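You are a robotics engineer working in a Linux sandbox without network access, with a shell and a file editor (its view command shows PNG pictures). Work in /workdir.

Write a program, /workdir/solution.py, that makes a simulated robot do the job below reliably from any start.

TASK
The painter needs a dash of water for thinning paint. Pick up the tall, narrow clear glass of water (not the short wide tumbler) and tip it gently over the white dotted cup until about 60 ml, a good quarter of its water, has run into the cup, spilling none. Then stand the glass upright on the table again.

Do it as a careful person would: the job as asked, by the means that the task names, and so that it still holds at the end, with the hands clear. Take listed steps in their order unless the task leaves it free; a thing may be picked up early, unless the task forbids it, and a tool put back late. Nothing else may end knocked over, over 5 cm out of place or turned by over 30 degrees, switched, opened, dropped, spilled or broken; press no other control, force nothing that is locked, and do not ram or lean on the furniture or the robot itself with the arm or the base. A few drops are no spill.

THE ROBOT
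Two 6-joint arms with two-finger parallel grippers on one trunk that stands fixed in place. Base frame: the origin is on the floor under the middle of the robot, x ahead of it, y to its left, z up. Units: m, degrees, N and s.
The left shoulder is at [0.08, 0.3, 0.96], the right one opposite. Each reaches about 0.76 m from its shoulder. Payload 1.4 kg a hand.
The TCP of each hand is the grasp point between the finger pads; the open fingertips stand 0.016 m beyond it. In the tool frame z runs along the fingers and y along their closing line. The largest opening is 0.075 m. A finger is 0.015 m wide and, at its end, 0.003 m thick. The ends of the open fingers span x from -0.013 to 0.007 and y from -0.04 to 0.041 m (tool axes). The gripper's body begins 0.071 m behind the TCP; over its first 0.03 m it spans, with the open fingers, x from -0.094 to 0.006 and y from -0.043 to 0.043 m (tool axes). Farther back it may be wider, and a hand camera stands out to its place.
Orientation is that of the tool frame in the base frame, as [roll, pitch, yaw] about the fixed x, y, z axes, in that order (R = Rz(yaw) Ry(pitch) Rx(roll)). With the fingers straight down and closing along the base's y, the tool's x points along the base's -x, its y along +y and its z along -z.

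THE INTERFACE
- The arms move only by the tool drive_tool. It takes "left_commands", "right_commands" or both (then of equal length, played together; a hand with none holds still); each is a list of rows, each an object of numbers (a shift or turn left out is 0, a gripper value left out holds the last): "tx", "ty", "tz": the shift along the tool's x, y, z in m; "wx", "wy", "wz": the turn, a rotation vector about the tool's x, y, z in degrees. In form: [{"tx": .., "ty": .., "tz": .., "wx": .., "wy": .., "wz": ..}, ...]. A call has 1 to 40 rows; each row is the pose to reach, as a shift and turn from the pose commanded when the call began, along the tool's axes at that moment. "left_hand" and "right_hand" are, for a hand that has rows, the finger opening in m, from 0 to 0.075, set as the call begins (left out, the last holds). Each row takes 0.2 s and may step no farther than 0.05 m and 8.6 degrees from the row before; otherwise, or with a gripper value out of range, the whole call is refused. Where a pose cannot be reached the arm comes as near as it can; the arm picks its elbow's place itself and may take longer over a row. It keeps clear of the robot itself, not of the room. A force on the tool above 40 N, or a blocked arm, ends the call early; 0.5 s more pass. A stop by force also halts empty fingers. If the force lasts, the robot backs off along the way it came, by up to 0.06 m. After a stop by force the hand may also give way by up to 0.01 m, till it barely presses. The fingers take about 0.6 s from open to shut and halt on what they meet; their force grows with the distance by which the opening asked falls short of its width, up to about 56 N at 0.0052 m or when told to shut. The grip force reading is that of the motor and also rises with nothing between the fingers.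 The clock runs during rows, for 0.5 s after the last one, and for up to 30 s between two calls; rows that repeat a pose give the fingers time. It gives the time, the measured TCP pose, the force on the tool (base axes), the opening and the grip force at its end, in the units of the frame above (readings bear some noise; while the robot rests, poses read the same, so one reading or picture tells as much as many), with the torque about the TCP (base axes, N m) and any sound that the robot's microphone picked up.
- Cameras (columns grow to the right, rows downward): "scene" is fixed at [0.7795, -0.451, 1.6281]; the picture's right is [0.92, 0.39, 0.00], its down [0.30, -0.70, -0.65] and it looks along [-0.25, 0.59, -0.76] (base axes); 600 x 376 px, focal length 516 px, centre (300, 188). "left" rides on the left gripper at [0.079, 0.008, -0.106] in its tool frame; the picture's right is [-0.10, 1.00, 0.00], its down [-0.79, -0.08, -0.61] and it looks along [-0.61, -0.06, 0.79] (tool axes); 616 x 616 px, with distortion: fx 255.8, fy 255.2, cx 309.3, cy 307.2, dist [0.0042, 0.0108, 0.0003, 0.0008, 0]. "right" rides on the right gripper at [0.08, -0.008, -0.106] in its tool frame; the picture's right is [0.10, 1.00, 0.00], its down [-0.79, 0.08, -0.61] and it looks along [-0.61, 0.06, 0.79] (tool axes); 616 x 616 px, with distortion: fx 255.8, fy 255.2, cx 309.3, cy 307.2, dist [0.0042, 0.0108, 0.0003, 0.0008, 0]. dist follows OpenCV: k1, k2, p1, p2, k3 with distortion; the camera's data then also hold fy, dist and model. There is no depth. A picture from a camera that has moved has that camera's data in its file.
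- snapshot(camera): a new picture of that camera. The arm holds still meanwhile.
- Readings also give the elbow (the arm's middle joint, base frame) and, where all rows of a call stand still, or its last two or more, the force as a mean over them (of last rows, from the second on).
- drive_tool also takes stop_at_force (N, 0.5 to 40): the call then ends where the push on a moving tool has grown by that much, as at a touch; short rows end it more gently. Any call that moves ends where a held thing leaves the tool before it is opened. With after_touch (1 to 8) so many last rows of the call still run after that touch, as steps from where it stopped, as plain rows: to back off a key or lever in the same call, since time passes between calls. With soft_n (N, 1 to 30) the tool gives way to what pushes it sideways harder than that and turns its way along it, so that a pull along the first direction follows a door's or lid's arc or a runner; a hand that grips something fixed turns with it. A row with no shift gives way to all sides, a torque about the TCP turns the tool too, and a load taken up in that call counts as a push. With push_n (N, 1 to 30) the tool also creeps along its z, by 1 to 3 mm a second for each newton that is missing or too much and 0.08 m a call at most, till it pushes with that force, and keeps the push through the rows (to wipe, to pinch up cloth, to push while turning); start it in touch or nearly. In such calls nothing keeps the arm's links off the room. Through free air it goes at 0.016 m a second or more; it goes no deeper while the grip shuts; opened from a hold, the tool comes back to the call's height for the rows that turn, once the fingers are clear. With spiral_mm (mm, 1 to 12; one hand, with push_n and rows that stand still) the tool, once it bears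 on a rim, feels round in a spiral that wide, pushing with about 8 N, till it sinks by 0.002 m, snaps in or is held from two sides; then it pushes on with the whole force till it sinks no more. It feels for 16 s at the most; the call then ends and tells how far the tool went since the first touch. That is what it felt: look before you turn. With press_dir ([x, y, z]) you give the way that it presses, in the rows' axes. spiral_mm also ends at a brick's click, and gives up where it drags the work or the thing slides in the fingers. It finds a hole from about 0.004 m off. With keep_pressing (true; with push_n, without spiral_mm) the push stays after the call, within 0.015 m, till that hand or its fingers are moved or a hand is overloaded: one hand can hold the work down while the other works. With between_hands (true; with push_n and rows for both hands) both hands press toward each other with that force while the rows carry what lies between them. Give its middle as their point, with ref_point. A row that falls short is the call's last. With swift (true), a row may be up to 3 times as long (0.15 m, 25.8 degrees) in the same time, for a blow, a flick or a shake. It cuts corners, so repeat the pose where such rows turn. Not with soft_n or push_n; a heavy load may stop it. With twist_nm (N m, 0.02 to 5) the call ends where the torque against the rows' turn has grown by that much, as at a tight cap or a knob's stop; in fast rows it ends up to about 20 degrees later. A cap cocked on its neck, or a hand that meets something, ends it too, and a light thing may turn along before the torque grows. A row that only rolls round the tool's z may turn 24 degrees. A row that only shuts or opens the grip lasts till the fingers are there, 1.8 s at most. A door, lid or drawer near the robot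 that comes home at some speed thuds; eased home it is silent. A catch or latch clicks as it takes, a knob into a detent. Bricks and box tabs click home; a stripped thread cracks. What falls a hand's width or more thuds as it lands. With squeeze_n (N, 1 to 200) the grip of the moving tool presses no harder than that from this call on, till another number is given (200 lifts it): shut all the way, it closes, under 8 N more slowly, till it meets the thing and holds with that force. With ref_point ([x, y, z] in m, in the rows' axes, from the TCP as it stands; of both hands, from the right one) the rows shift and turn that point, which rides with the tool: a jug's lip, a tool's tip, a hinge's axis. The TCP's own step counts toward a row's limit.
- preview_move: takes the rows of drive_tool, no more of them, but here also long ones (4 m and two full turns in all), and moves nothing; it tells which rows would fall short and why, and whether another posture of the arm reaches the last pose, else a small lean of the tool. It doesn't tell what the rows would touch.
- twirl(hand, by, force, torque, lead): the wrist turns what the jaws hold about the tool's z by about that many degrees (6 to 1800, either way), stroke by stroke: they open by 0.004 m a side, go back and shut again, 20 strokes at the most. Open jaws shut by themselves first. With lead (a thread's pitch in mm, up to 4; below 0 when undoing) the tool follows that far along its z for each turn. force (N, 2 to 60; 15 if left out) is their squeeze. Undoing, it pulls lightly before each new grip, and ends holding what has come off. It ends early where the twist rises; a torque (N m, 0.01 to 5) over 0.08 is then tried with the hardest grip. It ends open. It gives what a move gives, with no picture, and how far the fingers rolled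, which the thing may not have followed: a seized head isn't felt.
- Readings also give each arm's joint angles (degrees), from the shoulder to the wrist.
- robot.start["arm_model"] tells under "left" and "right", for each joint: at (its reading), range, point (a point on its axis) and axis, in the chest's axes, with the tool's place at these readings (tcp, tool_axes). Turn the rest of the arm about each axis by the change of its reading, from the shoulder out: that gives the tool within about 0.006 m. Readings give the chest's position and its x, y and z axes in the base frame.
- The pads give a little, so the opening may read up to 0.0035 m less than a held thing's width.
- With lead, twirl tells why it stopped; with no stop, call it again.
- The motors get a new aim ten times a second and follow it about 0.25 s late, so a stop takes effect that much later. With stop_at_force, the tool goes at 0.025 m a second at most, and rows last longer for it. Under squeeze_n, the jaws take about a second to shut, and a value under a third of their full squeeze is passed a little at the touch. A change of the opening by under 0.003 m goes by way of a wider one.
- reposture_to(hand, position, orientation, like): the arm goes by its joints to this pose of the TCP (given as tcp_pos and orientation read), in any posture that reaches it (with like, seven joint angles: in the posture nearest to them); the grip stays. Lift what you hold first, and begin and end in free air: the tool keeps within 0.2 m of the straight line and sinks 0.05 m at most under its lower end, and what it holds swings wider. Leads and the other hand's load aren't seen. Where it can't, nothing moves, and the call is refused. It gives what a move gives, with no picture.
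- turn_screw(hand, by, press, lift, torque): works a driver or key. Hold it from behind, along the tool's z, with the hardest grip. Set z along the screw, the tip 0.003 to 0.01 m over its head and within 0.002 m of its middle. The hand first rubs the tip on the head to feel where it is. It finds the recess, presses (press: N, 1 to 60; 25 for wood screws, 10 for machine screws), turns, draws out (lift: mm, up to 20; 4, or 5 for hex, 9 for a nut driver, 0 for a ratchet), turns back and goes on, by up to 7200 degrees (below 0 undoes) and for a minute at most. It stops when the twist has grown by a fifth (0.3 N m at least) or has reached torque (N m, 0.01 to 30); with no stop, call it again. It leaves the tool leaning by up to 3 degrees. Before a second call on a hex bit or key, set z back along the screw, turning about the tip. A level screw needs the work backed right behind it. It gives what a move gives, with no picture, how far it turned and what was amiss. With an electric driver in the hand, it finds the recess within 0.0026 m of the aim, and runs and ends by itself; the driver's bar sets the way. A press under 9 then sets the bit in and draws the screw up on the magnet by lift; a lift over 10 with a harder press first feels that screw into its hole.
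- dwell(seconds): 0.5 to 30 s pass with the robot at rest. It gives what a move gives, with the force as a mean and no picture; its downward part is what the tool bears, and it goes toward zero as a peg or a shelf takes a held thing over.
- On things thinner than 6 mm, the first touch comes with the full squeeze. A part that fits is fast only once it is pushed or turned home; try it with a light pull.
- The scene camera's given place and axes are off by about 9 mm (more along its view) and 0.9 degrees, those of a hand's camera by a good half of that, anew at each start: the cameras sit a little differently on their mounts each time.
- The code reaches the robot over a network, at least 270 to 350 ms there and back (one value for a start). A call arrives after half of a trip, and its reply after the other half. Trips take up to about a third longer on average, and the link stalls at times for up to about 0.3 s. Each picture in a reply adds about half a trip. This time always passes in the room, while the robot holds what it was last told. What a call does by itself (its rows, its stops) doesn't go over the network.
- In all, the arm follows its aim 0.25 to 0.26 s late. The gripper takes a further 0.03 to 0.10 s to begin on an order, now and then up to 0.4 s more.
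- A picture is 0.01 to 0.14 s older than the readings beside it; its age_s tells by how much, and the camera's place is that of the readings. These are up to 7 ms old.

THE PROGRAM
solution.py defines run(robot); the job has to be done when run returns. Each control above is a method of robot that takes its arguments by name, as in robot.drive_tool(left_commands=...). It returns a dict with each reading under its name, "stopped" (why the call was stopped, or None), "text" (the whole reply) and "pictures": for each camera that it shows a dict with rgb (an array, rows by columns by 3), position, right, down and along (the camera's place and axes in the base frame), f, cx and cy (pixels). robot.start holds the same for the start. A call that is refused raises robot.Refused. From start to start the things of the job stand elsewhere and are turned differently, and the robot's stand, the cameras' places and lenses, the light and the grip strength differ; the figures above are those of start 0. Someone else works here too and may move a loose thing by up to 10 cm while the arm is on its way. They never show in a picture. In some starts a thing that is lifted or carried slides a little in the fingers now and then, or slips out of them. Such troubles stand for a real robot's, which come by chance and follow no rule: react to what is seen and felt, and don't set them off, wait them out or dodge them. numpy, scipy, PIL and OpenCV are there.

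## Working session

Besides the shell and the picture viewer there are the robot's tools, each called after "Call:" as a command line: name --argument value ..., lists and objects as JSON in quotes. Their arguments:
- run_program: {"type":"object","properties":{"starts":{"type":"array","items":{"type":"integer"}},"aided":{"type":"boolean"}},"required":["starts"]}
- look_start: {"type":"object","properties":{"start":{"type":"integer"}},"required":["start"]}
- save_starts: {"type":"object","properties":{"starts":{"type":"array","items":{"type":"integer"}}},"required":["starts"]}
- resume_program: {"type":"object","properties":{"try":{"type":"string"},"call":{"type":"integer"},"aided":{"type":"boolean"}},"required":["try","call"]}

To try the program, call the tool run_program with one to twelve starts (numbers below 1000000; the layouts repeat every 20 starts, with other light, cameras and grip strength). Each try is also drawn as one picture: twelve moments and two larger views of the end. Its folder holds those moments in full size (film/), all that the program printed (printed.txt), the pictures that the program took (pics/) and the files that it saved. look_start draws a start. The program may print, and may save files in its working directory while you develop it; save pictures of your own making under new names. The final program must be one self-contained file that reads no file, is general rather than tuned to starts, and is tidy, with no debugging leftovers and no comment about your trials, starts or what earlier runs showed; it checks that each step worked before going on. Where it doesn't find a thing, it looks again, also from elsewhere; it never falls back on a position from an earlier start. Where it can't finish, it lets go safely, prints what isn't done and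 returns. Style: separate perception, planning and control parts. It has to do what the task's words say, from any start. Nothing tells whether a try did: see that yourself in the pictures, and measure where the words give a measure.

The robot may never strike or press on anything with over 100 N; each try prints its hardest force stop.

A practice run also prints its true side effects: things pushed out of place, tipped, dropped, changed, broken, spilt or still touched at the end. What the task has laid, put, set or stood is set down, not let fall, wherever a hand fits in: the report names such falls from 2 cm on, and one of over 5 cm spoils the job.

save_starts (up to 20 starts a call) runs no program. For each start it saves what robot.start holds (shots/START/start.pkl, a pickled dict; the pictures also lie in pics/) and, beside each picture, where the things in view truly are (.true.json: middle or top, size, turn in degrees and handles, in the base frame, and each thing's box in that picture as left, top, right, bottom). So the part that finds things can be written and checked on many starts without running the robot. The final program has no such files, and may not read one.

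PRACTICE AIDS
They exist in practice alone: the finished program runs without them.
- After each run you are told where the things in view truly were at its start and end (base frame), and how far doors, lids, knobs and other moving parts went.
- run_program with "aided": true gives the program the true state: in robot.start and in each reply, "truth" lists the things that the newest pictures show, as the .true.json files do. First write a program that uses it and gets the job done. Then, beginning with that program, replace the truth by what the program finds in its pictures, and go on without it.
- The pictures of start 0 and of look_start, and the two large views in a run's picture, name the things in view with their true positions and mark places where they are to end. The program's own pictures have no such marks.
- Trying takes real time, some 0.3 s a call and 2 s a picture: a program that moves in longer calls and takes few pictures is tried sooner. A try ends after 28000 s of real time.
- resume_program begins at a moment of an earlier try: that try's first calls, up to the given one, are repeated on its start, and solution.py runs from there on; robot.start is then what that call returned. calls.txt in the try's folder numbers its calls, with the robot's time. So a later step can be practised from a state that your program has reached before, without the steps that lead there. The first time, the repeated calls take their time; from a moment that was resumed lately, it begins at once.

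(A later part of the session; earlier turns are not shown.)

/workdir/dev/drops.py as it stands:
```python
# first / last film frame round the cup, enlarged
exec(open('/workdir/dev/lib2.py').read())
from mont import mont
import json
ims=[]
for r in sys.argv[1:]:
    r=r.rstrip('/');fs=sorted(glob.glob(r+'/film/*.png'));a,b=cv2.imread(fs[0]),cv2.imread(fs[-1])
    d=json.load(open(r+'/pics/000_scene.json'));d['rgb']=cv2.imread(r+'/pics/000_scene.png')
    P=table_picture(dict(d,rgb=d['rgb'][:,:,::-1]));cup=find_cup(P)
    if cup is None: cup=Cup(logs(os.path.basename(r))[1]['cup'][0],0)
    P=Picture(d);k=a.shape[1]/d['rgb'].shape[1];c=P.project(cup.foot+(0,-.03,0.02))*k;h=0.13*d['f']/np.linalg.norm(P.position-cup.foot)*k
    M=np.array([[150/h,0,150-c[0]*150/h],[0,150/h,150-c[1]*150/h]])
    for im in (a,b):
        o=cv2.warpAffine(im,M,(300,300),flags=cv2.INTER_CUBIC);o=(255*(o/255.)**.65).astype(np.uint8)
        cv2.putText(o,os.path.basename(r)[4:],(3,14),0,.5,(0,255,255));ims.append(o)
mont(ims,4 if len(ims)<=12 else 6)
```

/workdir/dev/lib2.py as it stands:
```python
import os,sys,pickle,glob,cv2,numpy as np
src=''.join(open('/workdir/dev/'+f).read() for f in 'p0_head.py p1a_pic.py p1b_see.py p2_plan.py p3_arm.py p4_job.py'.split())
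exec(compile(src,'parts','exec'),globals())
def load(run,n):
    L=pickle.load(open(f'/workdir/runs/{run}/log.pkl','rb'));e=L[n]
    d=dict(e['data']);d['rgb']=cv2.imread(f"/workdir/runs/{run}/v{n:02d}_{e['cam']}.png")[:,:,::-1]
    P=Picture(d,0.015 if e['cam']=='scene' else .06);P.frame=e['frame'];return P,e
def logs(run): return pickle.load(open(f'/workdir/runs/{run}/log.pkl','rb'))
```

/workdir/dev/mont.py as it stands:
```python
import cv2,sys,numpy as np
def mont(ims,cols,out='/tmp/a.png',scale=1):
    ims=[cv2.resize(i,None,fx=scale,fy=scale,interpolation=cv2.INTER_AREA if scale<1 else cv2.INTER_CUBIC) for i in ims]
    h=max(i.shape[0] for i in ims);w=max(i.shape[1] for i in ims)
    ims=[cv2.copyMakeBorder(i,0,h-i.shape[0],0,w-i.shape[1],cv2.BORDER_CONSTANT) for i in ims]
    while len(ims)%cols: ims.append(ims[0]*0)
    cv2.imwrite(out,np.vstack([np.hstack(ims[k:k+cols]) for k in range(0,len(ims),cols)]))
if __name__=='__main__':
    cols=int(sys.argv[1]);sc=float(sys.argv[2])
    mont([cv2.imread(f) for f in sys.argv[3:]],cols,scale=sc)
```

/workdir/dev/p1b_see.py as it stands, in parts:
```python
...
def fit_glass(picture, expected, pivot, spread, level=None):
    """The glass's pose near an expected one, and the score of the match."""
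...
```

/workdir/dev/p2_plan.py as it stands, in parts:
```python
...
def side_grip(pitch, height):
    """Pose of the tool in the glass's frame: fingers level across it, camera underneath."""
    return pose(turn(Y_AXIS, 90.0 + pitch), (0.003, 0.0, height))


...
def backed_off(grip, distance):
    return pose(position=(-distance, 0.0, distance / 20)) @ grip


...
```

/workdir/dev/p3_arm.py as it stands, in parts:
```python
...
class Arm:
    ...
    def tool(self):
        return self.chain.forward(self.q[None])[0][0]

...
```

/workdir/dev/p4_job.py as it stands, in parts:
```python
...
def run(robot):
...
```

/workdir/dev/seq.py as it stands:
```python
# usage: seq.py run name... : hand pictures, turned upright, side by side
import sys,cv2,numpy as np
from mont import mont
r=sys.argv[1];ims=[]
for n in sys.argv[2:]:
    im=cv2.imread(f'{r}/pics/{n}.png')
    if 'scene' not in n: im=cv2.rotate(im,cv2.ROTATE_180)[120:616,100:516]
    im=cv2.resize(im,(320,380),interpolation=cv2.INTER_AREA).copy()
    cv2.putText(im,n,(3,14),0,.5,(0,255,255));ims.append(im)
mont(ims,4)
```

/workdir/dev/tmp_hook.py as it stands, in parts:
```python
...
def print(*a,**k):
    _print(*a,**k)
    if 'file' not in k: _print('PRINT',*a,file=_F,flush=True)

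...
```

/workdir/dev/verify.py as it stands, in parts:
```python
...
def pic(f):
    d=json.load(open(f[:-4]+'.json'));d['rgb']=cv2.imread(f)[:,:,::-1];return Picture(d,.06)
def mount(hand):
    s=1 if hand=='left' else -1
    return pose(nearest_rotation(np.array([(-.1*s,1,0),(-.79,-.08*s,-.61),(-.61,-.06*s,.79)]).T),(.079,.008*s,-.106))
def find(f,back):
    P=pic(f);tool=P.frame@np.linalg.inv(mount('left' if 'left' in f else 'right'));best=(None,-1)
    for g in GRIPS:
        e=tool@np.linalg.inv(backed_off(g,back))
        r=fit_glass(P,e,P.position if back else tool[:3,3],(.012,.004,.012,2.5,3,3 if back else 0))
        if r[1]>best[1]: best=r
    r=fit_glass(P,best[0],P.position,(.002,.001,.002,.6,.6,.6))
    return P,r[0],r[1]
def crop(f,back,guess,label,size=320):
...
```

```bash
cd /workdir/dev; OMP_NUM_THREADS=1 python verify.py ../runs/023_*; cp /tmp/a.png /tmp/v.png; python drops.py ../runs/023_*; cat ../runs/023_start1000/calls.txt | tail -22
```

```text
1002 before 0.0976 after 0.0719 -> 70 ml  (fits 0.48 0.51); About 64 ml have left the glass. 
1008 before 0.0975 after 0.0737 -> 65 ml  (fits 0.52 0.56); About 63 ml have left the glass. 
1000 before 0.0966 after 0.0000 -> nan ml  (fits 0.52 0.44); Trouble: the right arm cannot reach where it has to go. About 61 ml have left the glass. 
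1010 before 0.0961 after 0.0758 -> 56 ml  (fits 0.41 0.42); About 57 ml have left the glass. 
1003 before 0.0974 after 0.0750 -> 61 ml  (fits 0.54 0.55); Trouble: the glass has slid in the fingers. About 58 ml have left the glass. 
1009 before 0.0955 after 0.0724 -> 63 ml  (fits 0.54 0.51); About 63 ml have left the glass. 
16 57.1 s snapshot
17 61.2 s snapshot
18 67.8 s drive_tool
19 68.2 s snapshot
20 72.4 s snapshot
21 79.8 s drive_tool
22 80.3 s snapshot
23 86.6 s drive_tool
24 87.0 s snapshot
25 98.8 s drive_tool
26 103.2 s drive_tool
27 103.5 s snapshot
28 110.2 s drive_tool
29 110.5 s snapshot
30 116.8 s drive_tool
31 117.2 s snapshot
32 124.3 s drive_tool
33 124.7 s snapshot
34 130.3 s drive_tool
35 133.0 s drive_tool
36 133.5 s snapshot
37 140.1 s drive_tool
```

View /tmp/v.png

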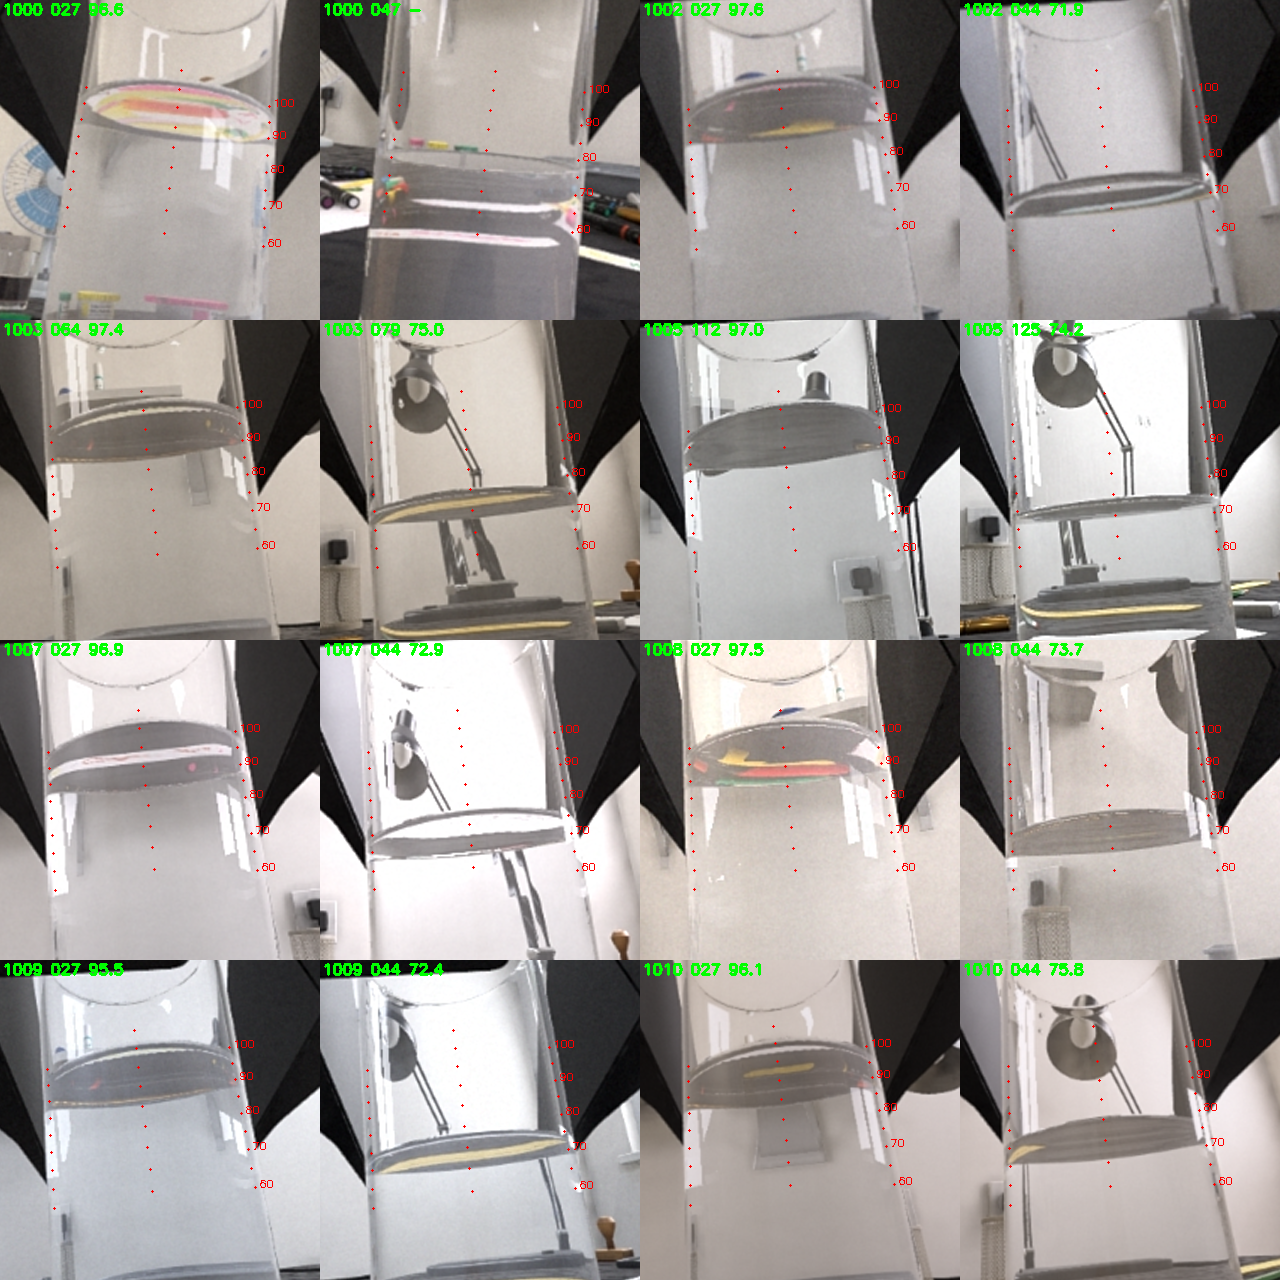

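View /tmp/a.png

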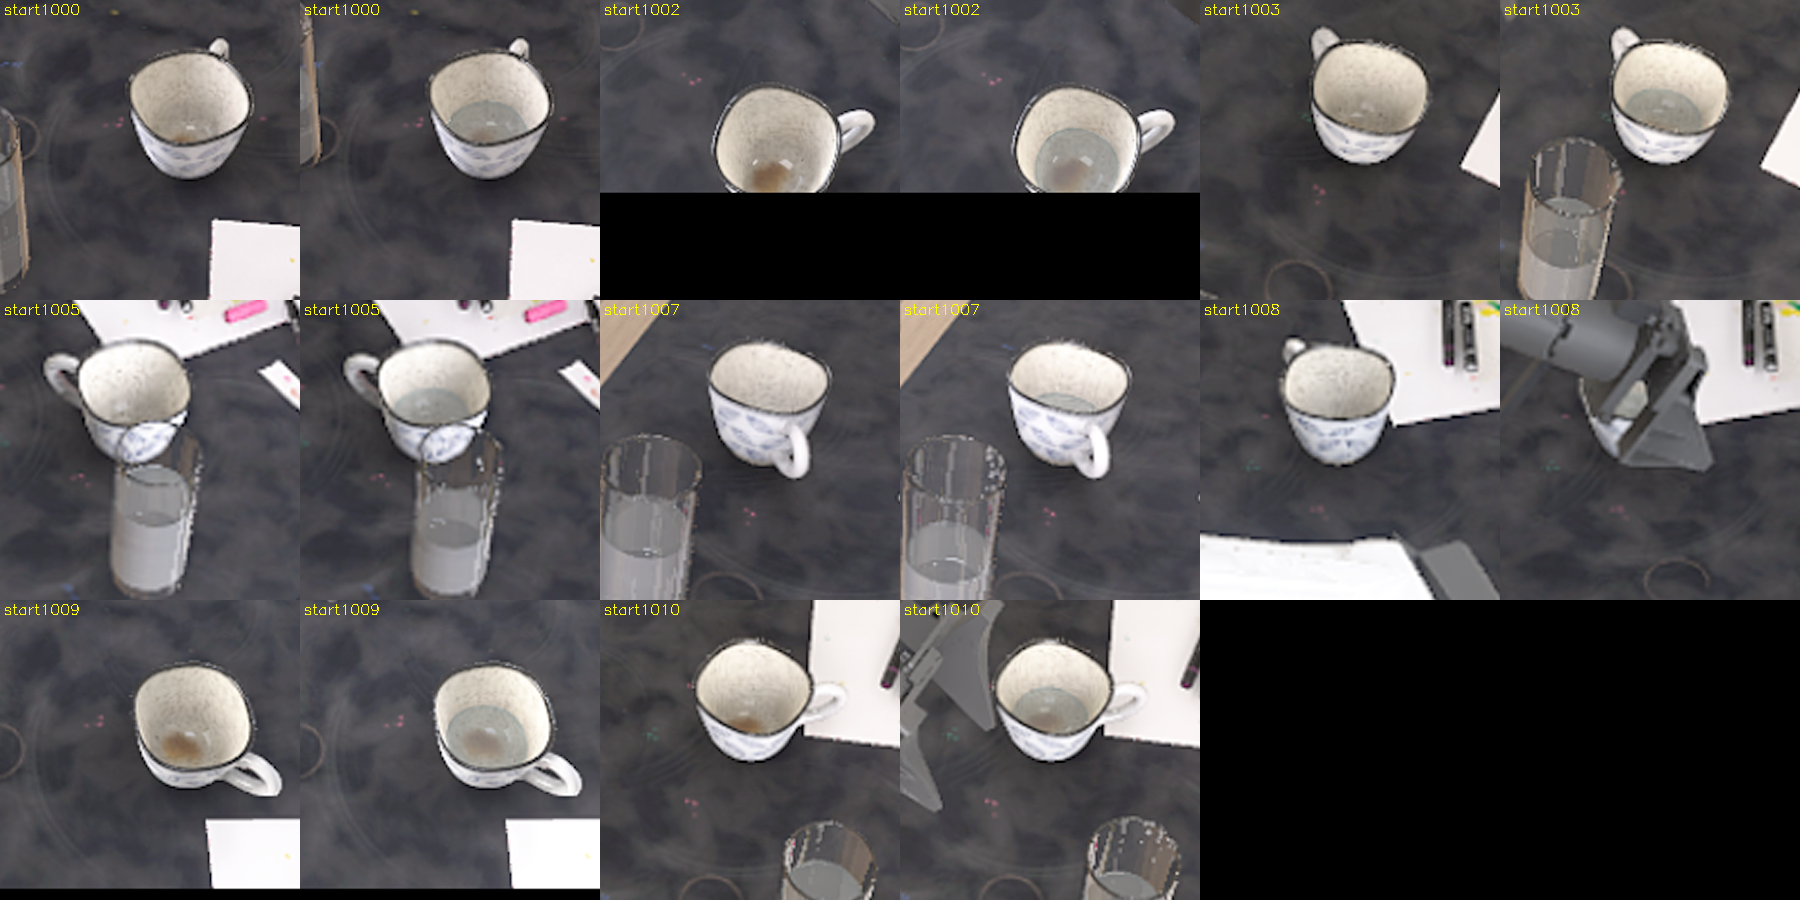

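View /workdir/runs/023_start1000/film.png

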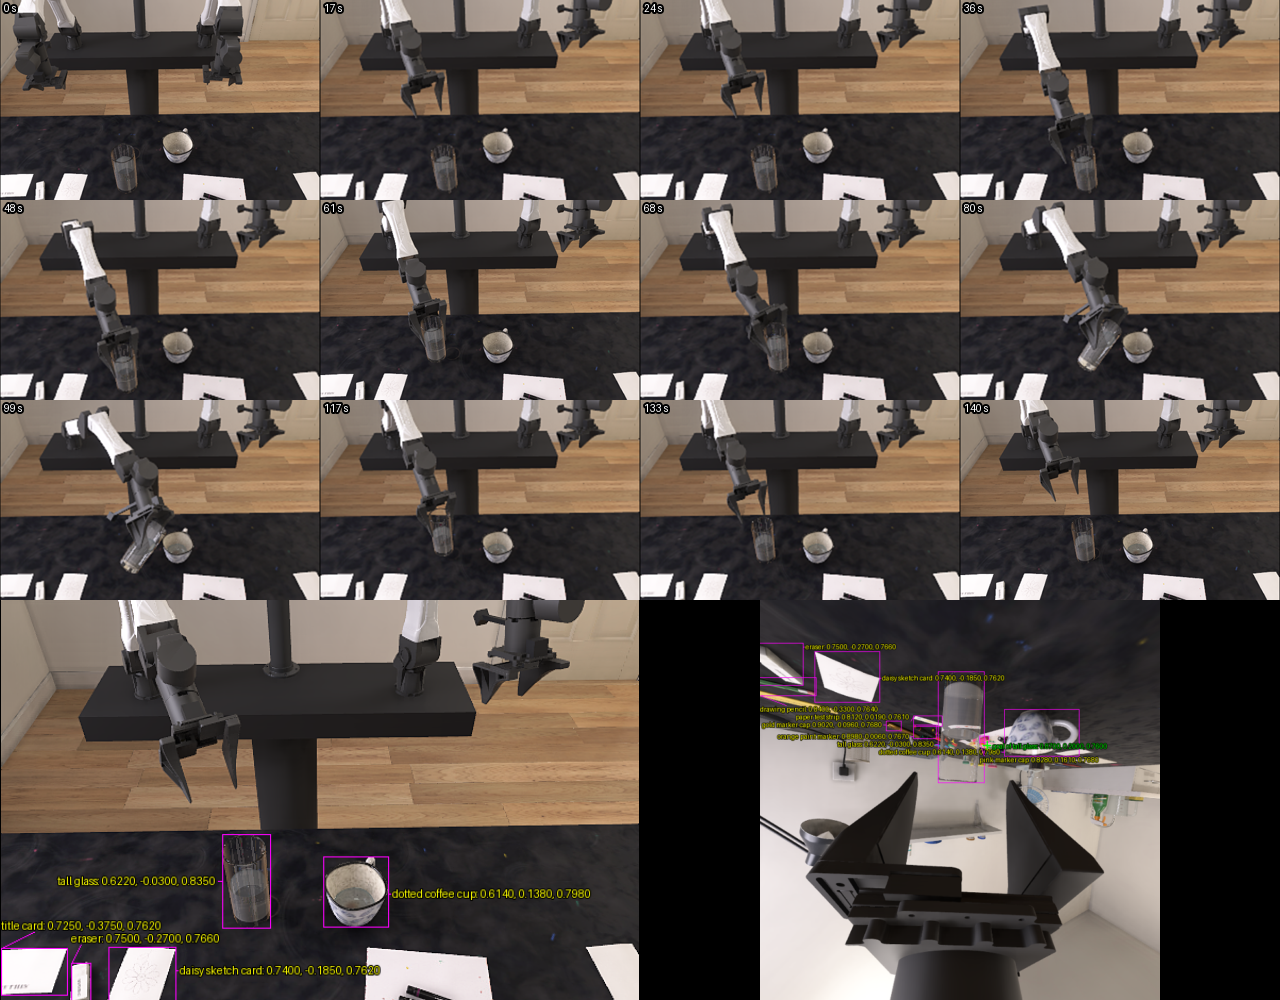

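```bash
cd /workdir/dev; ls ../runs/023_start1000/pics/*.png | xargs -n1 basename | tr '\n' ' '; python - <<'E'
import glob,os,subprocess
fs=[os.path.basename(f)[:-4] for f in sorted(glob.glob('../runs/023_start1000/pics/*_right.png'))]
subprocess.run(['python','seq.py','../runs/023_start1000']+fs[-8:])
E
ls ../runs/023_start1003/pics/*.png | xargs -n1 basename | tr '\n' ' '; echo; ls ../runs/023_start1005/pics/*.png | xargs -n1 basename | tr '\n' ' '
```

```text
000_left.png 000_right.png 000_scene.png 003_scene.png 006_scene.png 007_right.png 011_right.png 014_right.png 017_right.png 020_right.png 023_right.png 024_scene.png 027_right.png 028_scene.png 031_right.png 034_right.png 038_right.png 041_right.png 044_right.png 047_right.png 051_right.png 000_left.png 000_right.png 000_scene.png 003_scene.png 006_scene.png 007_left.png 011_left.png 014_left.png 017_left.png 020_left.png 023_left.png 024_scene.png 027_left.png 028_left.png 032_left.png 036_left.png 041_scene.png 044_scene.png 045_left.png 048_left.png 051_left.png 053_left.png 056_left.png 058_left.png 061_left.png 062_scene.png 064_left.png 065_scene.png 067_left.png 070_left.png 074_left.png 077_left.png 079_left.png 083_left.png 
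000_left.png 000_right.png 000_scene.png 003_scene.png 006_scene.png 007_left.png 011_left.png 014_left.png 017_left.png 020_left.png 023_left.png 024_left.png 029_left.png 034_scene.png 037_scene.png 038_left.png 042_left.png 044_left.png 047_left.png 049_left.png 052_left.png 053_scene.png 055_left.png 056_left.png 061_left.png 066_scene.png 069_scene.png 070_left.png 073_left.png 075_left.png 077_left.png 080_left.png 082_left.png 085_left.png 086_left.png 090_left.png 094_scene.png 096_scene.png 097_left.png 099_left.png 102_left.png 104_left.png 106_left.png 109_left.png 110_scene.png 112_left.png 113_scene.png 115_left.png 117_left.png 121_left.png 123_left.png 125_left.png 129_left.png 
```

View /tmp/a.png

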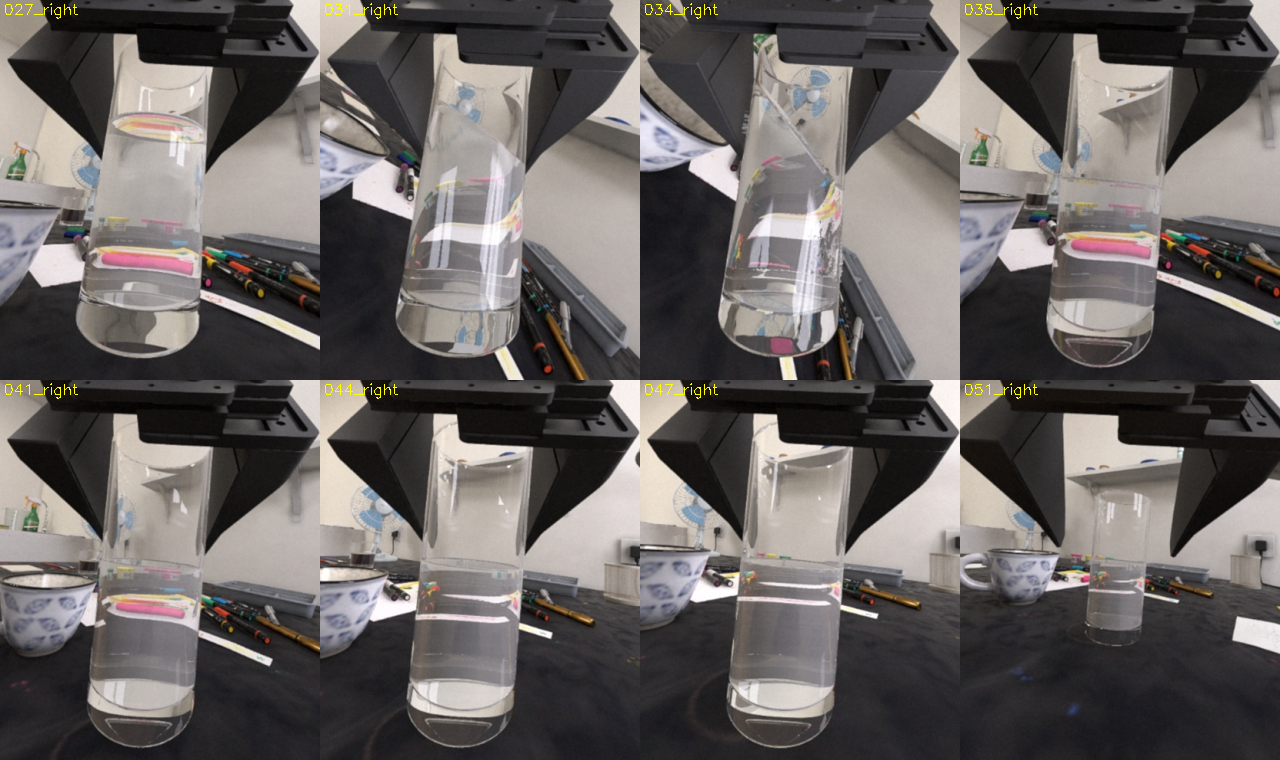

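```bash
cd /workdir/dev; cat > /tmp/m.py <<'E'
import sys;sys.path.insert(0,'/workdir/dev')
from verify import *
ims=[]
for n,back in (('038',0),('041',0),('044',0),('051',.1)):
    f=f'/workdir/runs/023_start1000/pics/{n}_right.png'
    o,lv,s=crop(f,back,.075,'1000');ims.append(o);print(n,lv,s)
for n in ('027','038','041'):
    f=f'/workdir/runs/023_start1000/pics/{n}_right.png'
    P,G,s=find(f,0);g=np.linalg.inv(G)@P.frame@np.linalg.inv(mount('right'));print(n,g[:3,3].round(4),np.degrees(np.arcsin(-g[2,2])).round(1),s)
mont(ims,4,'/tmp/v.png')
E
python /tmp/m.py; python seq.py ../runs/023_start1003 020_left 023_left 027_left 032_left; cp /tmp/a.png /tmp/b.png;  python seq.py ../runs/023_start1005 020_left 023_left 052_left 055_left 082_left 085_left 121_left 123_left; python -c "
import cv2,numpy as np
cv2.imwrite('/tmp/a.png',np.vstack([cv2.imread(f) for f in ('/tmp/v.png','/tmp/b.png','/tmp/a.png')]))"
```

```text
038 None 0.3198431223242854
041 None 0.3254961193723526
044 None 0.4712182857018585
051 None 0.3773998405473928
027 [ 0.008  -0.0011  0.0896] 21.6 0.5199233943455814
038 [-0.0038  0.0015  0.0884] 24.1 0.3198431223242854
041 [-0.0021 -0.0013  0.0878] 25.0 0.3254961193723526
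```

View /tmp/a.png

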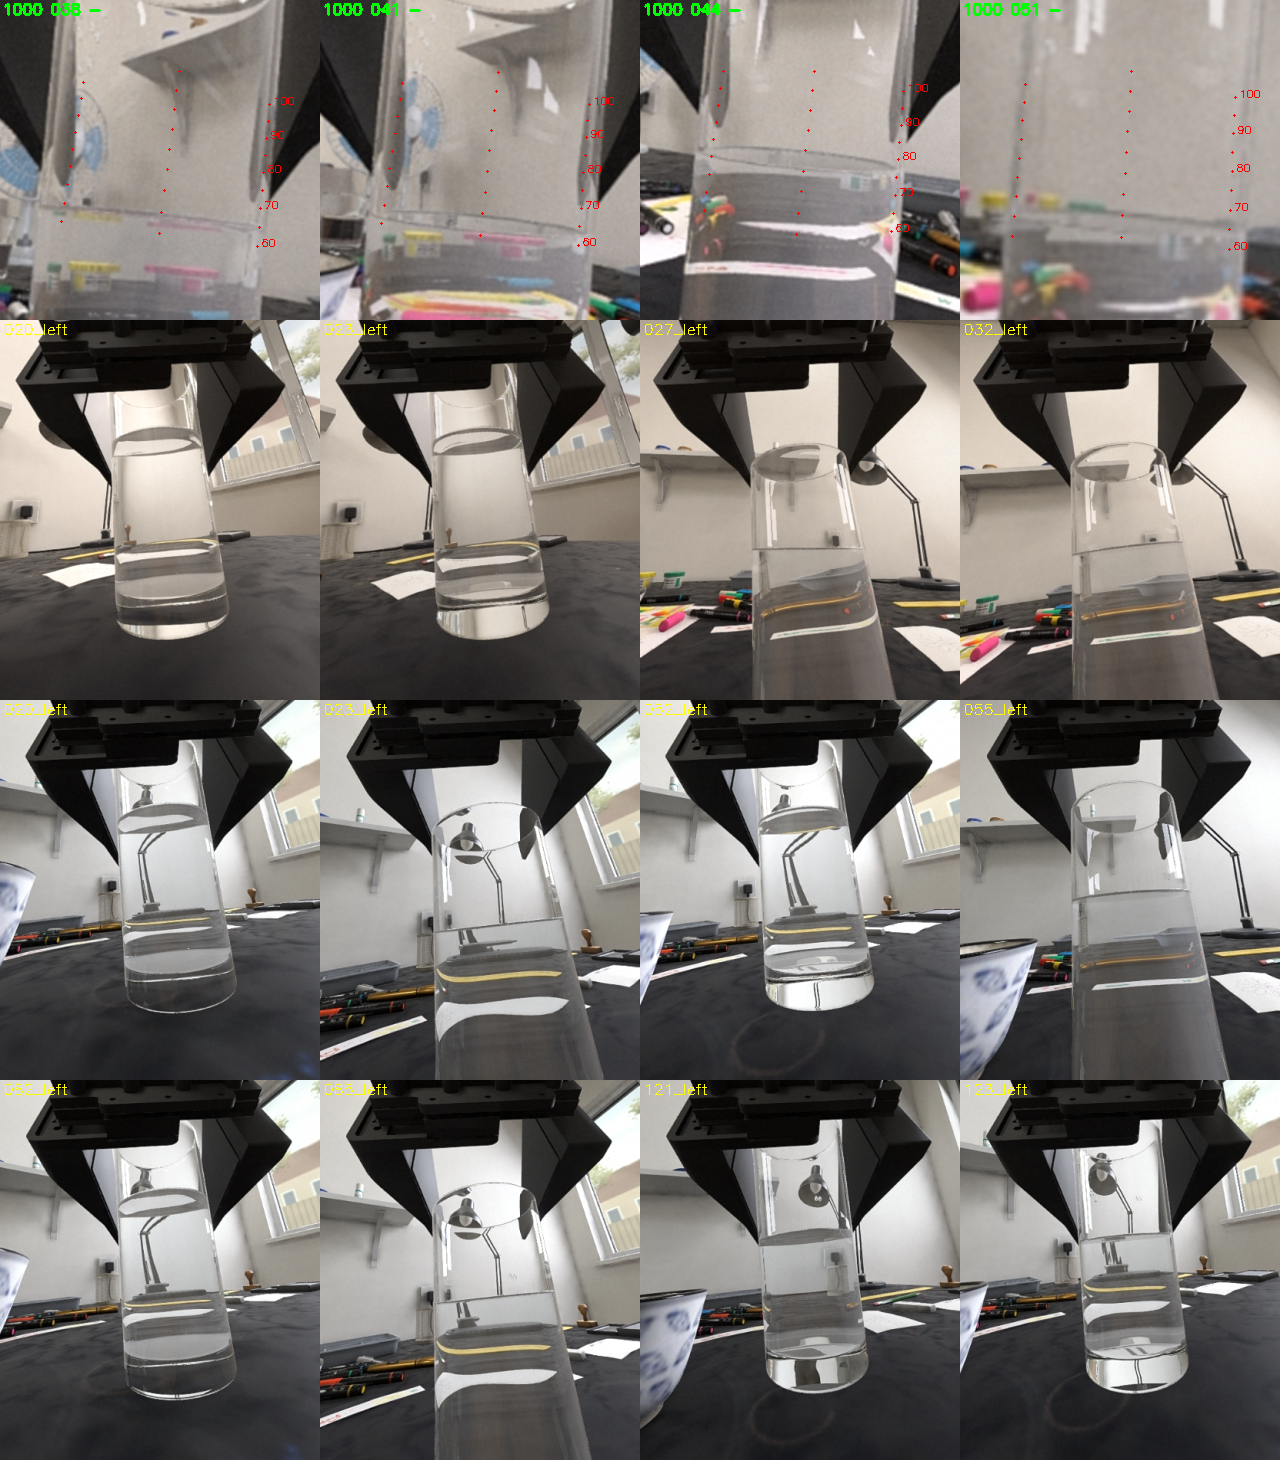

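```bash
cd /workdir/dev; cat > /tmp/m.py <<'E'
import sys;sys.path.insert(0,'/workdir/dev')
import verify
from verify import *
def find(f,back):
    P=pic(f);tool=P.frame@np.linalg.inv(mount('left' if 'left' in f else 'right'));res=[]
    for pitch in (10,20,30,38):
      for h in (.082,.1,.112):
        e=tool@np.linalg.inv(backed_off(side_grip(pitch,h),back))
        res.append(fit_glass(P,e,P.position if back else tool[:3,3],(.012,.004,.012,2.5,4,3 if back else 0)))
    best=max(res,key=lambda r:r[1])
    r=fit_glass(P,best[0],P.position,(.002,.001,.002,.6,.6,.6))
    g=np.linalg.inv(r[0])@tool;print(f[-13:],g[:3,3].round(4),np.degrees(np.arcsin(-g[2,2])).round(1),round(r[1],2),'lean',np.degrees(np.arccos(r[0][2,2])).round(1))
    return P,r[0],r[1]
verify.find=find
def job(a):
    n,back=a
    f=f'/workdir/runs/023_start1000/pics/{n}_right.png'
    o,lv,s=crop(f,back,.075,'1000');print(n,lv,s);return o
with Pool(4) as p: ims=p.map(job,(('027',0),('031',0),('034',0),('038',0),('041',0),('044',0),('047',0),('051',.1)))
mont(ims,4,'/tmp/v.png')
E
OMP_NUM_THREADS=1 python /tmp/m.py
```

```text
034_right.png [ 0.0079 -0.0011  0.0903] 23.8 0.52 lean 49.1
034 None 0.5242145861382597
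041_right.png [ 0.0092 -0.0012  0.0976] 32.1 0.56 lean 2.2
041 None 0.5608217578614131
038_right.png [ 0.0089 -0.0012  0.0983] 32.7 0.54 lean 8.3
038 0.07455674571415781 0.5437713912804611
047_right.png [ 0.0088 -0.0011  0.098 ] 32.0 0.58 lean 2.8
047 None 0.5816714331895734
027_right.png [ 0.0079 -0.0011  0.0896] 21.6 0.52 lean 3.3
027 0.09658758254753037 0.5198421765625729
051_right.png [-0.0933 -0.0022  0.105 ] 30.4 0.47 lean 3.0
051 None 0.468697832361795
031_right.png [ 0.0084 -0.001   0.0893] 21.6 0.53 lean 32.0
031 None 0.5302910636014229
044_right.png [ 0.01   -0.0011  0.0971] 32.4 0.58 lean 2.3
044 None 0.5787481975819295
```

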